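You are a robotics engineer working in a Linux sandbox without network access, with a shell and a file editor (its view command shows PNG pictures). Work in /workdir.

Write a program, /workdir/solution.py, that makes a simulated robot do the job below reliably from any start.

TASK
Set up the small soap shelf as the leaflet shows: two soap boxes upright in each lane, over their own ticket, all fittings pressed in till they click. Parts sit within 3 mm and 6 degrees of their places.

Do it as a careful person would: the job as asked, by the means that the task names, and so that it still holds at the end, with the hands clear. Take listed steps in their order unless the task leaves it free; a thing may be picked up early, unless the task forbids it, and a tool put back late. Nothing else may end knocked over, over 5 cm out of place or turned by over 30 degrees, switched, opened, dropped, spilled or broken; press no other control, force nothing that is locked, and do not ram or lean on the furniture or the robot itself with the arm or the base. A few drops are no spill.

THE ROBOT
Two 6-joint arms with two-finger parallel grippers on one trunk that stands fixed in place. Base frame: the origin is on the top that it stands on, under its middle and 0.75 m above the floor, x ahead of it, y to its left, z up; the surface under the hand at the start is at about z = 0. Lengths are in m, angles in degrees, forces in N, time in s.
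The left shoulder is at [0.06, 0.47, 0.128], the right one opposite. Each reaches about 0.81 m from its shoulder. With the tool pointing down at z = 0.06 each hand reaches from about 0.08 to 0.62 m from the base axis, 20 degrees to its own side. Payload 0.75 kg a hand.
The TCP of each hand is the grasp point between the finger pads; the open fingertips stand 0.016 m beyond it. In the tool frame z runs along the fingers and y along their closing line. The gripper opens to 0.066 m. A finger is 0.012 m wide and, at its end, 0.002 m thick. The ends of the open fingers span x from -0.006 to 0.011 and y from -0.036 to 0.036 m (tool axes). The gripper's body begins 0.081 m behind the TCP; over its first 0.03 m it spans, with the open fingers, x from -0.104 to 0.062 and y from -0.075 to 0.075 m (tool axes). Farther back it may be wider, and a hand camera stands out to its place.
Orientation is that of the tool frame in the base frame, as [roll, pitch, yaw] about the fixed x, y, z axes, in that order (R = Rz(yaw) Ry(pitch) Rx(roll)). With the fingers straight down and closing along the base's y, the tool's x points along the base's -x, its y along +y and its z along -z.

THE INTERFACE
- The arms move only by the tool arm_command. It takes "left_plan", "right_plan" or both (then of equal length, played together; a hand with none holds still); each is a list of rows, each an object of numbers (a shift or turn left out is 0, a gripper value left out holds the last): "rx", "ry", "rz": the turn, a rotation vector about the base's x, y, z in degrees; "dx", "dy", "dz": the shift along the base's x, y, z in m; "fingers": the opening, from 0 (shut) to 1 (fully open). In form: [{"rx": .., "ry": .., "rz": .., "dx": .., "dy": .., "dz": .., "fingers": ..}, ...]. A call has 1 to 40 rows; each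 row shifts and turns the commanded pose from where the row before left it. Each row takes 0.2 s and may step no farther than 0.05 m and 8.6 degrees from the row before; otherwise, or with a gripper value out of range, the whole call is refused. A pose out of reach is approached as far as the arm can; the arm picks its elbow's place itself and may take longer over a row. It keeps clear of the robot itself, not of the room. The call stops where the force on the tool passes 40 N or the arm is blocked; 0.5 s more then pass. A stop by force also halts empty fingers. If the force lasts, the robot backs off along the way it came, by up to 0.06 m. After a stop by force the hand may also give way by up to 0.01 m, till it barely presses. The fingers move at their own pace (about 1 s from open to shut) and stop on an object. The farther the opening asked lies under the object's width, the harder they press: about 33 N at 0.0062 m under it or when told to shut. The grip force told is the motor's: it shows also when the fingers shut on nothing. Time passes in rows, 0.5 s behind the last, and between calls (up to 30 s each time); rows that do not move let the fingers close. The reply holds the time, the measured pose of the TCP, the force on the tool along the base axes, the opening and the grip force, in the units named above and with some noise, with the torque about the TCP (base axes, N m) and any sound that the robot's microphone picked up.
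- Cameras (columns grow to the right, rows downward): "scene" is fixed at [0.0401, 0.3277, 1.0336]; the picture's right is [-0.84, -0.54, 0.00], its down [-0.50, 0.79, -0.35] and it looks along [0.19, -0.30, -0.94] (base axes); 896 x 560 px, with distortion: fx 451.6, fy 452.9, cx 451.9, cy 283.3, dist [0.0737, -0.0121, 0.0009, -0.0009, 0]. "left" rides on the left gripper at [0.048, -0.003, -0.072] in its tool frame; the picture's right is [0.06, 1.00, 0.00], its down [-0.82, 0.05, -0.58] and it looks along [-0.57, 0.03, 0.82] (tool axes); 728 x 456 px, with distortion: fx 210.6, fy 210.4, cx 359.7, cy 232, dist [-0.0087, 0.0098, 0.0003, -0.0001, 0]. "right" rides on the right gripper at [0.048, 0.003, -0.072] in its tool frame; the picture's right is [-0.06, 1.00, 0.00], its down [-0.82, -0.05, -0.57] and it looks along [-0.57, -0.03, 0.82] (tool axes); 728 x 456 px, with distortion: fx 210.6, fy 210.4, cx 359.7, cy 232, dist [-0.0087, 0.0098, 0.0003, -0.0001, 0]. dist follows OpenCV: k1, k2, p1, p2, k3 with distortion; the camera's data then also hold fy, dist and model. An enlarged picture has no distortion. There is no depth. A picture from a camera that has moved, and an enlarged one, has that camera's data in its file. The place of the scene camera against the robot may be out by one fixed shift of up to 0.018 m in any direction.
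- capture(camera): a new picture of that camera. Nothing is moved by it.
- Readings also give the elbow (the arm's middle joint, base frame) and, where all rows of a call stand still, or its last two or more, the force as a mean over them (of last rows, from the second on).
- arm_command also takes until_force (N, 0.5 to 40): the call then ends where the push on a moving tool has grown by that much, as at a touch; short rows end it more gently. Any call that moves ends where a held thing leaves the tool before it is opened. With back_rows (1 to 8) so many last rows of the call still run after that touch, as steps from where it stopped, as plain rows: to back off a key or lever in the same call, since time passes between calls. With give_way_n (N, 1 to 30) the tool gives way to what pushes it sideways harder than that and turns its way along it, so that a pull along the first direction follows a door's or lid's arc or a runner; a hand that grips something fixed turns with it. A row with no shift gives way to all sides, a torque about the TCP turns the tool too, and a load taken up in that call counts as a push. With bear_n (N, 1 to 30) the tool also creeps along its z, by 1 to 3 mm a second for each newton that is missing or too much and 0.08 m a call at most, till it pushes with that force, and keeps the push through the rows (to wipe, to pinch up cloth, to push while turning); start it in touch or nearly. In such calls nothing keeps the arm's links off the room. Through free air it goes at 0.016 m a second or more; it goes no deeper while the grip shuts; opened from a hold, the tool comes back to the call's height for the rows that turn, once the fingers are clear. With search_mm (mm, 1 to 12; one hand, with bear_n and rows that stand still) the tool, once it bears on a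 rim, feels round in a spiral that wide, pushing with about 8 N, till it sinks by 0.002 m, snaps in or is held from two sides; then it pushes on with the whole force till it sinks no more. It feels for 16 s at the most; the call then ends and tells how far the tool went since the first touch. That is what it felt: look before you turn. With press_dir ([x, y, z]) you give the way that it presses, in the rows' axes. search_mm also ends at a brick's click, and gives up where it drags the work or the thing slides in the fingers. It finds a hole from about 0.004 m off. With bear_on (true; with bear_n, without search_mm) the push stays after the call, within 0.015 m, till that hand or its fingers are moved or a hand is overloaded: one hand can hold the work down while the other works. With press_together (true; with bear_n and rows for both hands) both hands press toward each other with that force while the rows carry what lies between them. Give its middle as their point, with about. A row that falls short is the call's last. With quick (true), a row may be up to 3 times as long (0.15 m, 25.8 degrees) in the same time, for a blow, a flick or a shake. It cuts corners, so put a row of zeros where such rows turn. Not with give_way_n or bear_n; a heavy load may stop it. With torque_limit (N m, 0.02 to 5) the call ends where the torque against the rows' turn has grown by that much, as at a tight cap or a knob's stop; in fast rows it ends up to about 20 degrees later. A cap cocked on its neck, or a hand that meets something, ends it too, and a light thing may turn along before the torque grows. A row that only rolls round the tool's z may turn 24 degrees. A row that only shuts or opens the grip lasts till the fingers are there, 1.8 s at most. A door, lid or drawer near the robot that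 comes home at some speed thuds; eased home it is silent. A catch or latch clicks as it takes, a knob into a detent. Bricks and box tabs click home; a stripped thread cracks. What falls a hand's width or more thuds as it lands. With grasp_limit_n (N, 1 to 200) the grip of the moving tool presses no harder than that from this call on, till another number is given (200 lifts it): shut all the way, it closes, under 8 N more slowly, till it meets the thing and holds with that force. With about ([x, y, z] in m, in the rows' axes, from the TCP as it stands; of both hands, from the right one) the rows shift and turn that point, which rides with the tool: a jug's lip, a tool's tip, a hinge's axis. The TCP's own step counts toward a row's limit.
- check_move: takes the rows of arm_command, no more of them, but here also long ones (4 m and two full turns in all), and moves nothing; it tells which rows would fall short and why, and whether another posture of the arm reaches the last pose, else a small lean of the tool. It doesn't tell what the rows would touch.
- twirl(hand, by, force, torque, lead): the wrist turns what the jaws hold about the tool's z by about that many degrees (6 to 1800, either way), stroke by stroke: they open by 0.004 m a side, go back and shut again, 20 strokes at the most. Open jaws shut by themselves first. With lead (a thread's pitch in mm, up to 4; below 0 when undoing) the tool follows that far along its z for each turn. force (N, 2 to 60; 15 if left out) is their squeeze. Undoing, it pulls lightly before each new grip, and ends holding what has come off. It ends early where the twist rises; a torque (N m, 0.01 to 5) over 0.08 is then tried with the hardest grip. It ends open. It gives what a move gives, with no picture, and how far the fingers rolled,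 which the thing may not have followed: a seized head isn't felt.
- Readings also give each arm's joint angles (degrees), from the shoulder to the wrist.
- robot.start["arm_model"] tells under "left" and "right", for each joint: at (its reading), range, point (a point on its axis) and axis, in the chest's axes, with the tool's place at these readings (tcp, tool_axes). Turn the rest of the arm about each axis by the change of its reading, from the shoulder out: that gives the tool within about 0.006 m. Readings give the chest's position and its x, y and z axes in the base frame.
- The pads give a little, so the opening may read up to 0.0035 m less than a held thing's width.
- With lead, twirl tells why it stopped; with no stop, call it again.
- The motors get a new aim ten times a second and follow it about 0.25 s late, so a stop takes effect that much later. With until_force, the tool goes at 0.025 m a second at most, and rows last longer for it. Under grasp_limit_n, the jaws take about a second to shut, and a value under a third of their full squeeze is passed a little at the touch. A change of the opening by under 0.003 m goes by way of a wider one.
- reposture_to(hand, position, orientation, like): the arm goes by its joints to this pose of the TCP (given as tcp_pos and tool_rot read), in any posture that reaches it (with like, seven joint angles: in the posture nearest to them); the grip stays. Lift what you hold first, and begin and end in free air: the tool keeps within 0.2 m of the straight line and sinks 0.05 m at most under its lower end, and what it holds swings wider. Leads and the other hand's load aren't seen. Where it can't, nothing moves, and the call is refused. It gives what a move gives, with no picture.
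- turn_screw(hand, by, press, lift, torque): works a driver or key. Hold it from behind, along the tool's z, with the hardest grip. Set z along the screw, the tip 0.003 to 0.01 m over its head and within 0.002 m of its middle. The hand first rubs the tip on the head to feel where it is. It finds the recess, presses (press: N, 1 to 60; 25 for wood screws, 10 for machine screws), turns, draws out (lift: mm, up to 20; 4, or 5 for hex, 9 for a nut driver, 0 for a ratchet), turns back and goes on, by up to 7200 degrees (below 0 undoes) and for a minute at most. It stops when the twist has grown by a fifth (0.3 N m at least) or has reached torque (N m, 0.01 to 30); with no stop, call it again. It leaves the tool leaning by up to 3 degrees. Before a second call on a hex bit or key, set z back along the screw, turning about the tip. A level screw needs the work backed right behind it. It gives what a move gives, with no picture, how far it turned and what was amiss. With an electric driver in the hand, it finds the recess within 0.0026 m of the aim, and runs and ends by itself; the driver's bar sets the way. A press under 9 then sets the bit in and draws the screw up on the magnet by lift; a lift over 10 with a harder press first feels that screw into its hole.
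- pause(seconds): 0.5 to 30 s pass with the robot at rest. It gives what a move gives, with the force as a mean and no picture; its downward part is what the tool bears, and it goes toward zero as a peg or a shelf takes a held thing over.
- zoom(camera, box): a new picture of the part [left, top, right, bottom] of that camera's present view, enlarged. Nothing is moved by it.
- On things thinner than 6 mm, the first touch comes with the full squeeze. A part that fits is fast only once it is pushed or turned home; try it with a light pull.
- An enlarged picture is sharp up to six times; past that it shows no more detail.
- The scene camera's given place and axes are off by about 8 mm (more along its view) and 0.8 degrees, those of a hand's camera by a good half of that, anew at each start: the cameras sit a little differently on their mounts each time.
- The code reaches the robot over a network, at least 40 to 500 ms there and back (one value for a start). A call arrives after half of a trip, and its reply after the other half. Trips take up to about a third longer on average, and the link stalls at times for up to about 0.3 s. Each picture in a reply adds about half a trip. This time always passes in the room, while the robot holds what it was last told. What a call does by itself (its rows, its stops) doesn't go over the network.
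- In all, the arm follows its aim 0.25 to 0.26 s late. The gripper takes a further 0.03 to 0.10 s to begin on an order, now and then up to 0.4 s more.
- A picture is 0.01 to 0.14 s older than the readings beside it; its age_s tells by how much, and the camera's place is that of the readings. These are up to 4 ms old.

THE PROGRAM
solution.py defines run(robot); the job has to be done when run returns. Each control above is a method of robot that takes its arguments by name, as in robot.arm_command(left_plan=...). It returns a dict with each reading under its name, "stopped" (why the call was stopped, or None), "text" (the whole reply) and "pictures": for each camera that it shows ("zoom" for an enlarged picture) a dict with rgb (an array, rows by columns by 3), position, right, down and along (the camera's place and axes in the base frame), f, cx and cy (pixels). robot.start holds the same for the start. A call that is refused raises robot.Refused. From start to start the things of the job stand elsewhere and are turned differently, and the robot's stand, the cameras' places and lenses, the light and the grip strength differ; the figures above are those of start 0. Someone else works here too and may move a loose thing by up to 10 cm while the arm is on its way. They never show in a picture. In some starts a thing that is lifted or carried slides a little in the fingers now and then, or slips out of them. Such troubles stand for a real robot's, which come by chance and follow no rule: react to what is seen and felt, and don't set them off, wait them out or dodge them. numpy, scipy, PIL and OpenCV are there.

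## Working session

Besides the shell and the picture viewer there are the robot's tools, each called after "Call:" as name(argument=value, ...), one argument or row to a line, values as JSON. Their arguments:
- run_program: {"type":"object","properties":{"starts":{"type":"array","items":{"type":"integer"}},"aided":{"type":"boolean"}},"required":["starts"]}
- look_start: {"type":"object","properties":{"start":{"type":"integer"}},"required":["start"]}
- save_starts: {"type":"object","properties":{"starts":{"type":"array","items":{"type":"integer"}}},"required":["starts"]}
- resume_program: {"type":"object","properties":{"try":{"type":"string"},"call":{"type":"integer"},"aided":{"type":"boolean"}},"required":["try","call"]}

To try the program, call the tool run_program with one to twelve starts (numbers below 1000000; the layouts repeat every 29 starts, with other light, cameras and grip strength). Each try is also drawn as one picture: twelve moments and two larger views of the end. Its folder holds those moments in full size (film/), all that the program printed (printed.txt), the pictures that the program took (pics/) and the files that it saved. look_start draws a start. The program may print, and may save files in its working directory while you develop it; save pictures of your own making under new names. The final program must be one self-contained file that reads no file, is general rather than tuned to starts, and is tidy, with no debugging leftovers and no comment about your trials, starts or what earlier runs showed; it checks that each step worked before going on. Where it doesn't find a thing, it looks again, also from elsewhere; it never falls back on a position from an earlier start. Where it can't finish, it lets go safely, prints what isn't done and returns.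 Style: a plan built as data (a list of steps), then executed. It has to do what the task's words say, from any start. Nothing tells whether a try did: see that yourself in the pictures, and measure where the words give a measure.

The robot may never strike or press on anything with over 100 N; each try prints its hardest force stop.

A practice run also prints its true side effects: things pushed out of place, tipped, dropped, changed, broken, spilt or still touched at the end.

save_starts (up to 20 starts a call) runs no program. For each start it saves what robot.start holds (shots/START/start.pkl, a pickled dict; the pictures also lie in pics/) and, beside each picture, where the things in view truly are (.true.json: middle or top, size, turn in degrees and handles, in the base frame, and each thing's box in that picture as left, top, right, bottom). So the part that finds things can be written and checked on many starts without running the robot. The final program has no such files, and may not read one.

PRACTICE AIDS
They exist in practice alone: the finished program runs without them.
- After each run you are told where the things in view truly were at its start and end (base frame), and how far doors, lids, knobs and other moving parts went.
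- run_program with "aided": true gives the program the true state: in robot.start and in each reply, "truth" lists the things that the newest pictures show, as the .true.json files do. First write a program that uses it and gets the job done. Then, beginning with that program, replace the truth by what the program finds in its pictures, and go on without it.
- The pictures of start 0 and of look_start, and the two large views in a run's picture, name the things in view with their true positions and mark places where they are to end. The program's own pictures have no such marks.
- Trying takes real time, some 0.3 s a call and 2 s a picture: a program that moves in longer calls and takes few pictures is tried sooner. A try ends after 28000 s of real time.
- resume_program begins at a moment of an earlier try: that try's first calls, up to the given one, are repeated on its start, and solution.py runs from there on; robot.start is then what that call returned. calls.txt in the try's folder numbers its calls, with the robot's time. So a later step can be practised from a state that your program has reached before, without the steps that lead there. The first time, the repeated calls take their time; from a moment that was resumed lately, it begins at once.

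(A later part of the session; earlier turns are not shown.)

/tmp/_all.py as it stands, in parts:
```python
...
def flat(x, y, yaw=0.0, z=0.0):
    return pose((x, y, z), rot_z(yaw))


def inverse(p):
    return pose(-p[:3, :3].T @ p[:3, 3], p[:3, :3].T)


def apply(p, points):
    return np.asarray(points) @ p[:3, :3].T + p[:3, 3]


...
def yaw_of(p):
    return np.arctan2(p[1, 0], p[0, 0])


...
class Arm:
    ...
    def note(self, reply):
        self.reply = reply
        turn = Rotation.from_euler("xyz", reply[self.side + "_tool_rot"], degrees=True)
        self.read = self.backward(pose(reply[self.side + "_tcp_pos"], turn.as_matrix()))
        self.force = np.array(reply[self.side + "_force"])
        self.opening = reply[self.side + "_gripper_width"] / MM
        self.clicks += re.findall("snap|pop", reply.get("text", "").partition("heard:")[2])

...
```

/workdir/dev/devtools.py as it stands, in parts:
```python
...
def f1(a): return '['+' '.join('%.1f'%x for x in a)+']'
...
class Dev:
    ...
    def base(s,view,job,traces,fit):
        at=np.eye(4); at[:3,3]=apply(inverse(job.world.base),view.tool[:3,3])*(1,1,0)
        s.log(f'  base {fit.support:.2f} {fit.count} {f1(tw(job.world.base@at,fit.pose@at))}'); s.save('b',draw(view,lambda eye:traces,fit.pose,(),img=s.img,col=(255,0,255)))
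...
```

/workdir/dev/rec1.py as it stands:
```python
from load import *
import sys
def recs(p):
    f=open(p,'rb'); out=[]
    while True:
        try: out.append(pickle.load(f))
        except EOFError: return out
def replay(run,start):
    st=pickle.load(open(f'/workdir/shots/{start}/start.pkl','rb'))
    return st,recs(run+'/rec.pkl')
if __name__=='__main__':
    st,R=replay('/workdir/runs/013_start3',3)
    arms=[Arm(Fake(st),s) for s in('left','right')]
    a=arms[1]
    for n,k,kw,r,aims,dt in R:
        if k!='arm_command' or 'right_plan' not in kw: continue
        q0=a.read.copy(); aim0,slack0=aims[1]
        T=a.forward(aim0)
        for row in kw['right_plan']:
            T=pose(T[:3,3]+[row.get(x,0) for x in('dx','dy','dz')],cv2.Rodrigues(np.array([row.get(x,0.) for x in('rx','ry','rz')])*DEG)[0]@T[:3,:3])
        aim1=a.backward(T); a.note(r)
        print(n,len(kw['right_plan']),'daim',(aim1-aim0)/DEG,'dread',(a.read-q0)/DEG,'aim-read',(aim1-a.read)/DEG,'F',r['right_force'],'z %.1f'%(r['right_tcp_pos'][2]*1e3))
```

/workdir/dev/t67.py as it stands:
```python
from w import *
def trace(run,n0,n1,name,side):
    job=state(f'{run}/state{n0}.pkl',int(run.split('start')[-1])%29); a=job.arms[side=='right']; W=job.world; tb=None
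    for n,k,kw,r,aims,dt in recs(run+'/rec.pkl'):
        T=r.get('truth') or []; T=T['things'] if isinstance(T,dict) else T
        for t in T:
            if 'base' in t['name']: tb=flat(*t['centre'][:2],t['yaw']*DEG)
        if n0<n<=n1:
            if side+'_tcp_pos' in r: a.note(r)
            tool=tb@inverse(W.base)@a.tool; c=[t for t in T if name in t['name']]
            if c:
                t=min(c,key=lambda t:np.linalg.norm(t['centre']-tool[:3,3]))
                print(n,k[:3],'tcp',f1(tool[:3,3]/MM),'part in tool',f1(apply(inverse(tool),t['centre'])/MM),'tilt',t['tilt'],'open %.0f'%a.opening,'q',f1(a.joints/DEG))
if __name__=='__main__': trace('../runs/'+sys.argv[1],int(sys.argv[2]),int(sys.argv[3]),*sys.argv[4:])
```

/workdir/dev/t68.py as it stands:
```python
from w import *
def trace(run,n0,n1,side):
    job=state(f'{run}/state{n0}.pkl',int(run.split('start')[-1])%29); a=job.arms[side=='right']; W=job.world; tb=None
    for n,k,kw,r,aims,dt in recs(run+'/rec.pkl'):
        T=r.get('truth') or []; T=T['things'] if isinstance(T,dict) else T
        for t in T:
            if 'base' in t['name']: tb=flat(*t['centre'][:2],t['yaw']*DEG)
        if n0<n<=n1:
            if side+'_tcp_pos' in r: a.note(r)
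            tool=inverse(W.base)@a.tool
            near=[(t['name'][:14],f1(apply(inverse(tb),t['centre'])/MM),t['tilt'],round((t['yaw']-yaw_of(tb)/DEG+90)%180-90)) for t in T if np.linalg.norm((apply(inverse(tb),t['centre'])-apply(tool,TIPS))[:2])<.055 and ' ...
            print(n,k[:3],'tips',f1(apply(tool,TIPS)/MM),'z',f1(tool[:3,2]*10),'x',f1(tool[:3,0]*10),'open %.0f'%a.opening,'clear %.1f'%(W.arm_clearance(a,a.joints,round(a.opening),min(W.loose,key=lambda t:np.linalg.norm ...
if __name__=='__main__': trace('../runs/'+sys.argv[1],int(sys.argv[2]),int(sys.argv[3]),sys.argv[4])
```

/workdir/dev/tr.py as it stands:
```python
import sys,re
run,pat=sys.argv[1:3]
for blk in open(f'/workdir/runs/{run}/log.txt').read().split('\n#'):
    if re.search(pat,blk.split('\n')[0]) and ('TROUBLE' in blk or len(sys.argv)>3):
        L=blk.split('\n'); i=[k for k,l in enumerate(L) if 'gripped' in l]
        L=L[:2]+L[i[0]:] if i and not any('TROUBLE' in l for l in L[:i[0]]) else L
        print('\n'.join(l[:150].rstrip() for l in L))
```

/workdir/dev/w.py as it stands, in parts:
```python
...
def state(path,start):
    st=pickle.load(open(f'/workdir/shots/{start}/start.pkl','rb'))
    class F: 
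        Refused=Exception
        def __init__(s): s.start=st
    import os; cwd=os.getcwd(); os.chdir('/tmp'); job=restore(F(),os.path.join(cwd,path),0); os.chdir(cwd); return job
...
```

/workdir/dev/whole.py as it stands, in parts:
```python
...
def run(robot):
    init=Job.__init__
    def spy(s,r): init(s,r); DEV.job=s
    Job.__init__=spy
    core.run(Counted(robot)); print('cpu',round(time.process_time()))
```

```bash
cd /workdir/dev; python3 t67.py 043_start63 116 135 divider left | cut -c1-100; python3 tr.py 043_start60 'stop'; python3 tr.py 043_start64 'stop'
```

```text
117 arm tcp [562.4 400.7 79.8] part in tool [-5.2 0.3 56.8] tilt 0 open 65 q [3.8 32.7 71.2 10.3 75.
118 cap tcp [562.4 400.7 79.8] part in tool [-5.2 0.3 56.8] tilt 0 open 65 q [3.8 32.7 71.2 10.3 75.
119 arm tcp [561.8 402.1 77.0] part in tool [-3.6 -0.2 54.2] tilt 0 open 22 q [3.6 32.7 71.8 10.6 75
120 arm tcp [563.4 403.7 58.0] part in tool [1.3 1.6 35.8] tilt 0 open 22 q [3.4 33.8 73.5 10.8 72.1
121 arm tcp [562.2 401.6 42.3] part in tool [2.1 0.3 20.0] tilt 0 open 22 q [3.7 34.6 75.3 10.7 69.5
122 arm tcp [563.0 401.8 33.0] part in tool [3.9 1.0 10.9] tilt 0 open 22 q [3.6 35.6 75.5 11.0 68.6
123 arm tcp [562.5 401.9 31.3] part in tool [4.4 0.5 9.2] tilt 0 open 2 q [3.6 35.6 75.9 11.0 68.1 8
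124 arm tcp [561.8 403.5 77.7] part in tool [4.9 0.8 9.7] tilt 1 open 2 q [3.6 32.4 72.1 10.2 75.0 9
125 arm tcp [385.7 8.3 97.6] part in tool [4.9 0.5 14.6] tilt 1 open 2 q [57.9 42.9 49.6 -8.7 83.1 -
126 arm tcp [385.4 8.5 96.4] part in tool [5.2 0.7 14.5] tilt 1 open 2 q [57.9 42.9 49.7 -8.7 83.1 -
127 cap tcp [385.4 8.5 96.4] part in tool [5.2 0.7 14.5] tilt 1 open 2 q [57.9 42.9 49.7 -8.7 83.1 -
128 arm tcp [385.2 6.1 65.6] part in tool [5.2 1.1 14.8] tilt 0 open 2 q [58.1 43.0 55.5 -9.0 76.0 -
129 arm tcp [383.2 7.3 64.7] part in tool [5.1 1.2 14.9] tilt 1 open 2 q [58.2 41.8 58.1 -9.0 73.9 -
130 arm tcp [384.2 7.1 58.5] part in tool [5.1 0.8 14.8] tilt 2 open 2 q [58.0 41.6 59.6 -9.0 71.7 -
131 arm tcp [384.3 6.9 58.5] part in tool [4.9 0.6 14.8] tilt 2 open 2 q [58.0 41.5 59.9 -9.0 71.4 -
132 arm tcp [385.8 9.0 55.9] part in tool [5.6 0.8 14.2] tilt 1 open 2 q [57.9 42.2 59.1 -9.3 72.4 -
133 arm tcp [385.6 8.8 55.8] part in tool [4.6 0.6 14.9] tilt 1 open 2 q [57.9 42.3 58.8 -9.2 72.7 -
134 arm tcp [384.9 8.0 53.0] part in tool [4.5 0.9 14.1] tilt 3 open 2 q [58.0 42.2 59.5 -9.2 71.8 -
135 arm tcp [384.7 8.2 53.0] part in tool [4.7 1.1 14.1] tilt 3 open 2 q [58.0 42.3 59.5 -9.3 71.9 -
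19 call 480 t=948 the back stop at 84, 44.4 mm on the base left final from [550.0 319.3 28.0] tips (0, 9, 37) slant 20/20
  seen 0.99 171 [0.4 -1.4 -0.5 -0.5 -0.2 1.5] | true-mine [-1.1 4.5 0.6] yaw -0.6 tilt 0 vs 0.5
  gripped 2.9 of 4 F 25.9
  held 0.97 116 [0.3 0.3 -1.4 -0.1 -0.2 -0.3] open 2.9 | true-mine [-0.2 -0.6 1.2] yaw -0.5 tilt 1 vs 0.3
  base 0.84 389 [0.2 0.0 -1.0 -0.1 0.1 0.0]
    at [-0.7 -0.3 -0.3] [0.2 0.4 -0.0] F [-0.1 0.0 1.5]
    at [-0.5 0.4 -3.3] [-0.5 -0.1 0.2] F [1.0 6.8 -0.9]
    at [0.0 -0.2 5.4] [0.9 -0.1 0.1] F [0.0 0.9 4.0]
    at [0.1 -1.6 3.6] [0.7 -0.4 -0.1] F [-0.0 4.7 0.3]
    at [0.3 -2.5 2.5] [0.7 -0.4 -0.1] F [1.0 7.2 1.9]
    at [-0.2 -4.7 0.9] [0.1 -0.4 0.1] F [2.0 11.0 5.8]
    at [-0.0 -4.9 0.8] [0.1 -0.6 0.1] F [-0.4 9.7 10.6]
    at [0.1 -5.4 0.7] [0.0 -0.6 0.3] F [1.3 14.6 14.0]
    >> call 499 arm_command  : pop
    at [0.3 -7.5 0.9] [-0.4 -0.6 0.2] F [2.3 15.4 19.2]
  TROUBLE at call 499: the back stop gives way instead of going in; open 2.9 tips [170.7 -30.2 51.4]
  held 1.00 127 [-0.4 8.9 -0.8 9.7 0.5 0.5] open 2.9 | true-mine [-0.1 -1.6 3.1] yaw -0.5 tilt 10 vs 9.7
  TROUBLE at call 503: the back stop has slid in the fingers; open 2.9 tips [176.6 -47.7 116.9]
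  held 0.87 110 [0.3 -1.2 -0.1 -1.2 -0.3 -0.2] open 2.9 | true-mine [0.1 -1.2 2.8] yaw -0.0 tilt 0 vs 1.4
  base 0.83 426 [0.2 -0.1 -0.9 -0.1 -0.0 0.0]
    at [-0.2 1.7 -0.3] [0.1 -0.0 0.1] F [-0.6 0.2 1.4]
    at [-0.4 1.4 0.7] [-0.3 0.2 -0.0] F [-1.0 -3.5 0.4]
    at [0.9 0.4 0.3] [-0.6 -0.1 0.1] F [-0.8 -5.8 -1.1]
    at [-0.7 -0.5 -3.3] [-0.4 0.0 0.0] F [1.3 7.4 -0.5]
    at [0.3 -0.6 0.6] [0.6 0.1 -0.2] F [1.1 6.0 -0.7]
    >> call 512 arm_command  : snap
    at [0.3 -1.1 -1.4] [0.7 -0.1 -0.2] F [0.5 9.6 -4.9]
    at [0.2 -1.1 -1.5] [0.8 0.0 -0.2] F [1.1 9.7 -0.8]
    at [1.1 -0.7 -1.4] [0.8 -0.2 -0.1] F [1.3 4.6 0.1] released
23 call 545 t=880 the back stop at 84, 44.4 mm on the base right final from [140.0 -60.0 28.0] tips (0, 9, 37) slant 15/15
  seen 1.00 177 [-7.0 4.0 -0.3 -0.6 -0.5 -0.9] | true-mine [5.2 -2.7 0.3] yaw -0.2 tilt 0 vs 0.8
  gripped 3.0 of 4 F 26.1
  held 0.93 116 [-0.9 -0.1 -0.9 -0.3 -0.6 -0.6] open 3.0 | true-mine [-0.1 0.5 0.6] yaw 0.6 tilt 4 vs 3.1
  base 0.75 322 [1.6 0.1 0.1 0.1 -0.6 -0.3]
    at [-2.3 0.9 2.4] [0.4 0.5 0.3] F [5.3 -5.9 -1.4]
    at [-0.1 -1.2 1.5] [-0.1 -0.1 0.0] F [-0.7 0.4 2.0]
    at [0.7 -0.9 -1.2] [-0.2 -0.3 -0.0] F [-8.4 6.8 0.2]
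    at [0.1 -0.6 4.2] [0.4 0.3 -0.2] F [-7.3 4.3 -0.1]
    at [0.8 -0.6 0.5] [-0.1 0.9 -0.5] F [-6.9 6.0 0.6]
    at [1.4 -0.5 0.4] [-0.4 1.3 -0.7] F [-2.7 6.1 3.1]
    at [1.5 -1.0 0.3] [-1.1 1.8 -1.0] F [-1.8 6.5 3.9]
    at [1.3 -1.5 0.4] [-1.3 1.9 -1.0] F [-10.0 13.7 9.9]
    at [1.5 -2.2 0.3] [-2.1 2.5 -1.3] F [-6.7 12.4 14.2]
    at [1.3 -3.3 0.2] [-2.3 2.5 -1.4] F [-8.6 14.4 16.3]
    at [1.3 -4.6 0.1] [-3.0 3.1 -1.6] F [-9.4 16.5 20.8]
    at [1.2 -6.7 -1.4] [-3.5 3.2 -1.8] F [-12.8 19.6 22.4]
  TROUBLE at call 568: the back stop gives way instead of going in; open 3.2 tips [452.4 -40.3 49.9]
  held 0.97 122 [-0.7 8.7 2.3 9.2 0.9 0.7] open 3.0 | true-mine [-0.5 -0.3 0.6] yaw 0.3 tilt 14 vs 12.8
  TROUBLE at call 572: the back stop has slid in the fingers; open 3.0 tips [467.3 -40.9 119.8]
  held 0.99 126 [0.1 0.5 -0.2 0.4 -0.1 -0.0] open 3.0 | true-mine [4.0 4.7 1.3] yaw -0.3 tilt 1 vs 0.3
    at [-1.7 0.5 -0.2] [-0.1 -0.0 0.1] F [-0.8 1.0 1.9]
    at [0.1 0.3 -0.6] [0.1 -0.0 -0.0] F [-1.0 0.9 1.2]
    at [1.8 -0.4 -0.8] [0.0 0.0 -0.2] F [-0.4 -0.4 2.2]
    at [1.9 -0.7 -1.3] [-0.1 -0.0 -0.2] F [-0.6 0.1 2.6]
    at [2.0 -0.8 -1.5] [-0.1 -0.0 -0.2] F [-0.5 -0.2 3.3]
    at [2.5 -0.6 -1.5] [0.0 -0.2 -0.0] F [-1.5 2.3 -1.0] released
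```

```bash
cd /workdir/dev; cat t56.py; ls ../runs/043_start63/held*.pkl | tr '\n' ' ' | sed 's/..\/runs\/043_start63\///g'; echo; python3 t68.py 043_start60 480 500 left | tail -9 | sed 's/z \[.*open/open/' | grep -o "^[0-9]* [a-z]* tips [^]]*]\|('back stop', '.8[^)]*)\|('orange soap[^)]*)" | tr '\n' ' ' | sed 's/ \([0-9]* arm\)/\n\1/g'; echo; grep -n "^49[0-9]\|^ *49[0-9]" ../runs/043_start60/calls.txt | cut -c1-200
```

```text
from w import *
import sys,types
def heldview(d):
    v=View.__new__(View); v.raw=cv2.imdecode(d['rgb'],1); v.balance=np.float32([1,1,1]); v.focal,v.centre=d['focal'],d['centre']; v.size=np.array(v.rgb.shape[1::-1]); v.pose=d['cam']; v.tool=d['tool']
    v.blind=v.empty|(v.paint([(fingers(round(d['opening']),1.5),d['tool'])])>0); return v
def remeasure(f):
    d=pickle.load(open(f,'rb')); v=heldview(d); run=os.path.dirname(f); n=int(f.split('held')[-1][:-4])
    st=max(k for k in (int(s.split('state')[-1][:-4]) for s in glob.glob(run+'/state*.pkl')) if k<=n)
    S=pickle.load(open(f'{run}/state{st}.pkl','rb')); W=World(); W.base=S['base']; W.things=[Thing(KIND[k],p,ft) for k,p,ft in S['things'] if ft]
    job=Job.__new__(Job); job.world=W; job.load=Load(None,Thing(KIND[d['kind']],np.eye(4)),None,d['pose'],[]); out={}
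    DEV.held=lambda view,load,fit: out.update(fit=fit)
    job.measure_load(v); DEV.truth=d['truth']; DEV.job=job; DEV.tbase=None
    return d,v,job.load,out['fit']
if __name__=='__main__':
    for f in sys.argv[1:]:
        d,v,load,fit=remeasure(f); t=tw(v.tool@d['pose'],fit.pose)
        if fit.support<.7 or abs(t[4])>4: print(f[8:],d['kind'],f'{fit.support:.2f}',fit.count,f1(t),DEV.true(load.thing,fit.pose),flush=True)
held109.pkl held127.pkl held138.pkl held146.pkl held155.pkl held165.pkl held175.pkl held194.pkl held211.pkl held229.pkl held248.pkl held264.pkl held280.pkl held300.pkl held330.pkl held352.pkl held374.pkl held377.pkl held398.pkl held416.pkl held449.pkl held452.pkl held486.pkl held516.pkl held526.pkl held546.pkl held566.pkl held585.pkl held611.pkl held629.pkl held636.pkl held643.pkl held650.pkl held657.pkl held676.pkl held694.pkl held712.pkl held731.pkl held741.pkl held750.pkl held762.pkl held771.pkl held788.pkl held806.pkl held92.pkl 
492 arm tips [83.5 53.1 58.3] ('orange soap bo', '[81.9 11.7 47.0]', 0, 0) ('back stop', '[83.5 45.2 50.0]', 0, 0)
493 arm tips [84.0 52.8 56.0] ('orange soap bo', '[81.9 11.7 47.0]', 0, 0) ('back stop', '[84.4 44.8 47.0]', 1, 0)
494 arm tips [84.1 51.4 54.2] ('orange soap bo', '[81.9 11.7 47.0]', 0, 0) ('back stop', '[84.7 42.6 46.0]', 1, 0)
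495 arm tips [84.3 50.5 53.1] ('orange soap bo', '[81.9 11.7 47.0]', 0, 0) ('back stop', '[84.7 42.6 44.0]', 2, 0)
496 arm tips [83.8 48.3 51.5] ('orange soap bo', '[81.3 9.8 47.0]', 0, 0) ('back stop', '[84.0 40.7 43.0]', 5, 0)
497 arm tips [83.9 48.1 51.4] ('orange soap bo', '[82.2 9.5 47.0]', 1, 0) ('back stop', '[84.0 40.7 43.0]', 5, 0)
498 arm tips [84.0 47.6 51.3] ('orange soap bo', '[82.2 9.5 47.0]', 1, 0) ('back stop', '[84.0 40.7 43.0]', 6, 0)
499 arm tips [84.3 45.4 51.4] ('orange soap bo', '[81.5 7.6 48.0]', 3, 0) ('back stop', '[83.7 39.8 43.0]', 8, 0)
500 arm tips [84.0 45.1 51.7] ('orange soap bo', '[81.5 7.6 48.0]', 3, 0) ('back stop', '[83.7 39.8 44.0]', 9, 0) 
490:490 970.0 s capture
491:491 972.3 s arm_command
492:492 973.5 s arm_command
493:493 974.9 s arm_command
494:494 976.2 s arm_command
495:495 977.6 s arm_command
496:496 978.9 s arm_command
497:497 980.3 s arm_command
498:498 981.6 s arm_command
499:499 983.0 s arm_command
```

```bash
cd /workdir/dev; grep -c "gives way" ../runs/0[1-4]*/log.txt | grep -v ":0"; cat > t74.py <<'E'
from w import *
def trace(run,n0,n1,n2,side,name):
    job=state(f'{run}/state{n0}.pkl',int(run.split('start')[-1])%29); a=job.arms[side=='right']; W=job.world; tb=None
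    for n,k,kw,r,aims,dt in recs(run+'/rec.pkl'):
        T=r.get('truth') or []; T=T['things'] if isinstance(T,dict) else T
        for t in T:
            if 'base' in t['name']: tb=flat(*t['centre'][:2],t['yaw']*DEG)
        if n1<=n<=n2:
            if side+'_tcp_pos' in r: a.note(r)
            tool=inverse(W.base)@a.tool; c=[t for t in T if name in t['name']]
            t=min(c,key=lambda t:np.linalg.norm(apply(inverse(tb),t['centre'])-apply(tool,TIPS)))
            print(n,k[:3],'tips',f1(apply(tool,TIPS)/MM),'part',f1(apply(inverse(tb),t['centre'])/MM),'tilt',t['tilt'],'yaw',round((t['yaw']-yaw_of(tb)/DEG+90)%180-90),'q',np.round(a.joints/DEG,1),'F',f1(a.force@W.base[:3,:3]))
trace('../runs/'+sys.argv[1],*map(int,sys.argv[2:5]),*sys.argv[5:])
E
python3 t74.py 043_start64 545 556 569 right stop; python3 t74.py 043_start60 480 490 499 left stop
```

```text
../runs/043_start60/log.txt:1
../runs/043_start64/log.txt:1
556 cap tips [114.8 -130.7 243.1] part [83.0 53.0 107.0] tilt 4 yaw 0 q [ 59.7  21.6  54.3   3.3 104.3  59.1] F [-0.4 -0.2 -0.6]
557 arm tips [83.8 62.8 75.6] part [82.0 54.0 67.0] tilt 1 yaw 1 q [ 50.6  46.2  45.4 -11.9  77.9  50.6] F [5.3 -5.9 -1.4]
558 arm tips [86.0 60.7 74.7] part [84.0 52.0 66.0] tilt 1 yaw 0 q [ 50.6  46.2  45.5 -11.9  78.7  50.7] F [-0.7 0.4 2.0]
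559 arm tips [86.8 51.7 61.0] part [85.0 43.0 53.0] tilt 1 yaw 0 q [ 51.3  44.7  50.9 -12.4  75.2  52.3] F [-8.4 6.8 0.2]
560 arm tips [86.4 52.3 55.4] part [84.0 44.0 47.0] tilt 1 yaw 0 q [ 51.3  44.3  52.9 -12.5  72.9  53. ] F [-7.3 4.3 -0.1]
561 arm tips [87.1 52.3 51.8] part [85.0 44.0 43.0] tilt 2 yaw 0 q [ 51.   44.2  53.7 -11.8  72.1  53.1] F [-6.9 6.0 0.6]
562 arm tips [87.7 52.4 51.7] part [85.0 44.0 43.0] tilt 3 yaw 0 q [ 50.8  44.   54.  -11.3  71.8  53.1] F [-2.7 6.1 3.1]
563 arm tips [87.7 52.0 51.5] part [85.0 44.0 43.0] tilt 3 yaw 0 q [ 50.5  43.9  54.  -10.4  71.9  52.9] F [-1.8 6.5 3.9]
564 arm tips [87.6 51.4 51.7] part [85.0 43.0 43.0] tilt 3 yaw 0 q [ 50.5  43.9  53.9 -10.2  72.   52.9] F [-10.0 13.7 9.9]
565 arm tips [87.8 50.7 51.6] part [85.0 43.0 43.0] tilt 4 yaw 0 q [50.2 43.8 54.1 -9.2 72.  52.7] F [-6.7 12.4 14.2]
566 arm tips [87.5 49.6 51.5] part [85.0 43.0 43.0] tilt 5 yaw 0 q [50.2 43.8 54.  -9.  72.1 52.8] F [-8.6 14.4 16.3]
567 arm tips [87.6 48.3 51.4] part [85.0 42.0 43.0] tilt 6 yaw 0 q [50.  43.7 54.2 -8.1 72.2 52.6] F [-9.4 16.5 20.8]
568 arm tips [87.5 46.3 49.9] part [85.0 42.0 44.0] tilt 7 yaw 0 q [50.  43.7 54.5 -7.6 72.2 52.8] F [-12.8 19.6 22.4]
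569 arm tips [87.9 46.4 50.3] part [86.0 42.0 44.0] tilt 7 yaw 0 q [50.  43.6 54.6 -7.8 72.2 52.6] F [0.6 -0.7 4.8]
490 cap tips [-120.0 -65.2 198.6] part [-83.9 44.4 42.0] tilt 0 yaw 0 q [52.4 15.2 72.5 -3.7 95.7 51.4] F [0.0 0.9 0.4]
491 arm tips [83.3 61.7 72.3] part [83.1 52.8 64.0] tilt 1 yaw 0 q [78.5 24.1 85.6 -4.2 50.7 10.7] F [-0.1 0.0 1.5]
492 arm tips [83.5 53.1 58.3] part [83.5 45.2 50.0] tilt 0 yaw 0 q [78.4 23.9 88.6 -3.7 48.5 10.9] F [1.0 6.8 -0.9]
493 arm tips [84.0 52.8 56.0] part [84.4 44.8 47.0] tilt 1 yaw 0 q [78.6 23.3 90.5 -4.2 45.9 11.3] F [0.0 0.9 4.0]
494 arm tips [84.1 51.4 54.2] part [84.7 42.6 46.0] tilt 1 yaw 0 q [78.4 23.2 90.9 -3.7 45.7 10.8] F [-0.0 4.7 0.3]
495 arm tips [84.3 50.5 53.1] part [84.7 42.6 44.0] tilt 2 yaw 0 q [78.5 23.2 91.2 -3.7 45.4 10.8] F [1.0 7.2 1.9]
496 arm tips [83.8 48.3 51.5] part [84.0 40.7 43.0] tilt 5 yaw 0 q [78.4 23.2 91.3 -3.5 45.9 10.8] F [2.0 11.0 5.8]
497 arm tips [83.9 48.1 51.4] part [84.0 40.7 43.0] tilt 5 yaw 0 q [78.4 23.2 91.4 -3.3 45.8 10.7] F [-0.4 9.7 10.6]
498 arm tips [84.0 47.6 51.3] part [84.0 40.7 43.0] tilt 6 yaw 0 q [78.4 23.2 91.4 -3.4 45.9 11. ] F [1.3 14.6 14.0]
499 arm tips [84.3 45.4 51.4] part [83.7 39.8 43.0] tilt 8 yaw 0 q [78.4 23.  91.6 -3.2 46.3 10.8] F [2.3 15.4 19.2]
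```

```bash
cd /workdir; ls; wc -l src/*; cat src/d_arm.py
```

```text
dev
final.py
pics
runs
shots
solution.py
src
start0
     7 src/0_head.txt
   225 src/a_geometry.py
   187 src/b_parts.py
   284 src/c_vision.py
   240 src/d_arm.py
    72 src/e_base.py
   202 src/f_find.py
   133 src/g_world.py
   389 src/h_plan.py
   448 src/i_job.py
  2187 total
# ---------------------------------------------------------------- an arm

class Trouble(Exception):
    """Something did not go as it should; the step is tried again."""


class NoWay(Trouble):
    """A move cannot be made, and was not begun."""


SHOULDER = np.array([0.06, 0.47, 0.128])
UPPER_ARM, FOREARM, HAND = np.array([0.05955, 0, 0.3]), 0.3, 0.1997
TOOL_AXES = rot_y(np.pi / 2)
LOWEST = np.array([-25, -45, 26, -100, 15, -168]) * DEG
HIGHEST = np.array([140, 66, 165, 100, 120, 168]) * DEG
STIFFNESS = np.array([43, 265, 227, 10, 37, 10])                  # N m per radian
FULL_OPENING, FINGERTIP = 66, 16                                  # mm
TIPS = np.array([3.75, 0, FINGERTIP]) * MM                        # their middle, in the tool's frame
CAMERA = np.array([47.6, 0, -72.3]) * MM
PARKED = np.array([12, -8, 84, 0, 104, 0]) * DEG
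BODY = [block(both(26), both(76), (-116, -81)), block((26, 64), both(12), (-98, -70)),
        block((-104, -26), both(32), (-150, -81)), block(both(38), both(38), (-235, -116))]


def finger(opening, side, grow=0.0):
    sections = ((FINGERTIP + grow, -1.5, 9, 0, 2), (-34, -18.5, 20, 4, 23), (-56, -27, 24, 6, 29),
                (-81, -22, 18, 8, 29))
    return Solid([(x, side * (opening / 2 + y), z) for z, back, front, inner, outer in sections
                  for x in (back - grow, front + grow) for y in (inner - grow, outer + grow)])


@functools.lru_cache(None)
def fingers(opening, grow=0.0):
    return Shape([finger(opening, side, grow) for side in (-1, 1)], spacing=4 * MM)


@functools.lru_cache(None)
def gripper(opening):
    return Shape(fingers(opening).solids + BODY, spacing=5 * MM)


def pointing_down(yaw, tilt=0.0, lean=0.0):
    """Tool axes with the camera facing yaw, and the fingers tilted that way and leant aside."""
    return rot_z(yaw) @ rot_y(-tilt) @ rot_x(lean) @ np.diag([-1.0, 1, -1])


def dead_band(q):
    """The motor aims at which weight and friction leave an arm at rest: their middle and half range."""
    lever = UPPER_ARM[2] * math.sin(q[1] + 0.2) + FOREARM * math.sin(q[1] + q[2])
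    return (q - np.array([0, 3.8 * lever, 0, 0, 0, 0]) * DEG,
            np.array([0.15, 0.23 + 1.8 * lever, 0.42, 0.1, 0.18, 0.13]) * DEG)


class Arm:
    """Joint angles here are true ones: the readings plus the offsets that calibration finds."""

    def __init__(self, robot, side):
        self.robot, self.side = robot, side
        self.sign = 1 if side == "right" else -1
        self.shoulder = SHOULDER * [1, -self.sign, 1]
        self.usual_mount = flat(0, 0, 0.06 * self.sign) @ pose(CAMERA, rot_z(np.pi / 2) @ rot_x(-35.1 * DEG))
        self.mount, self.offsets = self.usual_mount, np.zeros(6)
        self.mounts_told = []       # how far from the usual one each picture has it, by the noisy readings
        self.gains = np.ones(3)
        self.clicks = []            # what it has heard: "snap" as a fitting takes, "pop" as one lets go
        self.looked = []            # the postures in which it has taken a look round
        self.note(robot.start)
        self.aim = dead_band(self.read)[0]

    # kinematics

    def elbow(self, q):
        """The elbow's axis, and the corner where the upper arm bends towards it."""
        turn = rot_z(self.sign * q[0]) @ rot_y(q[1])
        return self.shoulder + turn @ UPPER_ARM, self.shoulder + turn[:, 2] * UPPER_ARM[2]

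    def forward(self, q):
        turn = rot_z(self.sign * q[0]) @ rot_y(q[1])
        elbow = self.shoulder + turn @ UPPER_ARM
        turn = turn @ rot_y(q[2] - np.pi / 2)
        wrist = elbow + turn[:, 0] * FOREARM
        turn = turn @ rot_x(self.sign * q[3]) @ rot_y(q[4]) @ rot_x(self.sign * q[5])
        return pose(wrist + turn[:, 0] * HAND, turn @ TOOL_AXES)

    def backward(self, tool):
        axes = tool[:3, :3] @ TOOL_AXES.T
        x, y, z = tool[:3, 3] - axes[:, 0] * HAND - self.shoulder
        upper, bend = math.hypot(*UPPER_ARM[::2]), math.atan2(*UPPER_ARM[::2])
        far = min(max(math.sqrt(x * x + y * y + z * z), 0.02), upper + FOREARM - 1e-9)
        shoulder = (math.atan2(math.hypot(x, y), z) - bend
                    - math.acos((upper ** 2 + far ** 2 - FOREARM ** 2) / (2 * upper * far)))
        elbow = bend + math.acos((far ** 2 - upper ** 2 - FOREARM ** 2) / (2 * upper * FOREARM))
        waist = math.atan2(y, x)
        m = (rot_z(waist) @ rot_y(shoulder + elbow - np.pi / 2)).T @ axes
        return np.array([self.sign * waist, shoulder, elbow, self.sign * math.atan2(m[1, 0], -m[2, 0]),
                         math.acos(min(m[0, 0], 1)), self.sign * math.atan2(m[0, 1], m[0, 2])])

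    def spare(self, q):
        """How far a posture is from the nearest joint limit; below zero beyond it."""
        read = q - self.offsets
        return min((read - LOWEST).min(), (HIGHEST - read).min())

    def posture(self, tool):
        q = self.backward(tool)
        if self.spare(q) < -5 * DEG:
            raise Trouble(f"out of the {self.side} arm's reach")
        return q

    def jacobian(self, q):
        here = self.forward(q)
        moved = [self.forward(q + step) for step in np.eye(6) * 1e-5]
        return np.array([np.r_[m[:3, 3] - here[:3, 3], turn_between(here, m)] for m in moved]).T / 1e-5

    def sparing(self, q, shoulder):
        """A posture with the shoulder left at an angle, if a slight tilt of the fingers makes up for it."""
        axis = rot_z(self.sign * q[0])[:, 1]
        rates = np.linalg.solve(self.jacobian(q), np.r_[np.cross(self.forward(q)[:3, 2] * 0.02, axis), axis])
        return q + rates * (shoulder - q[1]) / rates[1] if abs(shoulder - q[1]) < abs(rates[1]) * DEG else q

    # readings

    def note(self, reply):
        self.reply = reply
        turn = Rotation.from_euler("xyz", reply[self.side + "_tool_rot"], degrees=True)
        self.read = self.backward(pose(reply[self.side + "_tcp_pos"], turn.as_matrix()))
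        self.force = np.array(reply[self.side + "_force"])
        self.opening = reply[self.side + "_gripper_width"] / MM
        self.clicks += re.findall("snap|pop", reply.get("text", "").partition("heard:")[2])

    @property
    def clicked(self):
        return self.clicks[-1:] == ["snap"]

    @property
    def joints(self):
        return self.read + self.offsets

    @property
    def tool(self):
        return self.forward(self.joints)

    def look(self):
        view = View(self.robot.capture(camera=self.side)["pictures"][self.side], self.gains)
        self.mounts_told.append(to_twist(inverse(self.forward(self.read) @ self.usual_mount) @ view.pose))
        told = self.usual_mount @ from_twist(np.median(self.mounts_told, 0))
        view.read = self.read = self.backward(view.pose @ inverse(told))
        view.arm, view.opening = self, self.opening
        self.locate(view)
        return view

    def locate(self, view):
        """Give a picture its true pose, and blind it where the fingers are."""
        view.tool = self.forward(view.read + self.offsets)
        view.pose = view.tool @ self.mount
        grow = 5.0 if self.mount is self.usual_mount else 1.5
        view.blind = view.empty | (view.paint([(fingers(round(view.opening), grow), view.tool)]) > 0)

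    # moves

    def rows(self, aims, pace):
        rows, last = [], self.forward(self.aim)
        for begin, end in zip([self.aim] + aims, aims):
            for count in itertools.count(max(1, int(np.abs(end - begin).max() / (12 * DEG)))):
                poses = [last] + [self.forward(begin + (end - begin) * (k + 1) / count)
                                  for k in range(count)]
                steps = np.array([np.r_[b[:3, 3] - a[:3, 3], turn_between(a, b) / DEG]
                                  for a, b in zip(poses, poses[1:])])
                if (np.linalg.norm(steps[:, :3], axis=1).max() <= pace
                        and np.linalg.norm(steps[:, 3:], axis=1).max() <= 8.4):
                    break
            rows += [dict(zip(("dx", "dy", "dz", "rx", "ry", "rz"), map(float, s))) for s in steps]
            last = poses[-1]
        return rows

    def command(self, rows):
        for first in range(0, len(rows), 40):
            self.note(self.robot.arm_command(**{self.side + "_plan": rows[first:first + 40]}))
            if self.reply["stopped"]:
                self.aim = self.read
                raise Trouble(self.reply["stopped"].partition(";")[0])

    def go(self, path, opening=None, pace=0.04, touching=False):
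        """Move through some postures, aiming each joint as far beyond them as its friction needs."""
        at, aims = self.read, []
        middle, half = dead_band(at)
        slack = np.clip((self.aim - middle) / half, -1, 1)
        for q in path:
            shoulder = at[1] + self.offsets[1]
            if (q[1] - shoulder) * slack[1] < 0:
                q = self.sparing(q, shoulder)
            step = q - self.offsets - at
            moves = np.abs(step) > 0.08 * DEG
            at, slack = at + step * moves, np.where(moves, np.sign(step), slack)
            middle, half = dead_band(at)
            aims.append(middle + half * slack)
        rows = self.rows(aims, pace) + [{"dz": 0.0}] * (3 if pace > 0.03 else 1)
        if opening is not None:
            rows[0]["fingers"] = opening / FULL_OPENING
        self.command(rows)
        self.aim = aims[-1] if touching else aims[-1] + 0.6 * (self.read - at)

    def leaning(self, force):
        """The change of aim that adds a force on what the hand touches."""
        return np.dot(force, self.jacobian(self.joints)[:3]) / STIFFNESS

    def push(self, force):
        """Aim deeper against something, so that the force on it grows straight down."""
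        aim = self.aim + self.leaning((0, 0, -force))
        self.command(self.rows([aim], 0.004))
        self.aim = aim

    def wiggle(self, force):
        """Lean to all sides in turn, which works a part down a chamfer that it is stuck on."""
        aims = [self.aim + self.leaning((x, y, 0)) for x, y in arc((0, 0), force, 0, 315, 8)]
        self.command(self.rows(aims + [self.aim], 0.015))

    def relax(self, force=0.0):
        """Stop pushing, but for a little force straight down, without moving."""
        middle, half = dead_band(self.read)
        aim = np.clip(self.aim, middle - half, middle + half) + self.leaning((0, 0, -force))
        self.command(self.rows([aim], 0.01))
        self.aim = aim

    def release(self, opening):
        """Open the fingers just as the last of the push fades."""
        aim = dead_band(self.read)[0]
        self.command(self.rows([aim], 0.04) + [{"fingers": opening / FULL_OPENING}])
        self.aim = aim

    def line(self, *goals, start=None):
        """The postures along straight lines through some tool poses."""
        path, last = [], self.tool if start is None else start
        for goal in goals:
            count = int(apart(last, goal)[0] / 0.02) + 1
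            path += [self.posture(between(last, goal, (k + 1) / count)) for k in range(count)]
            last = goal
        return path

    def set_fingers(self, opening):
        self.command([{"fingers": opening / FULL_OPENING}])
```

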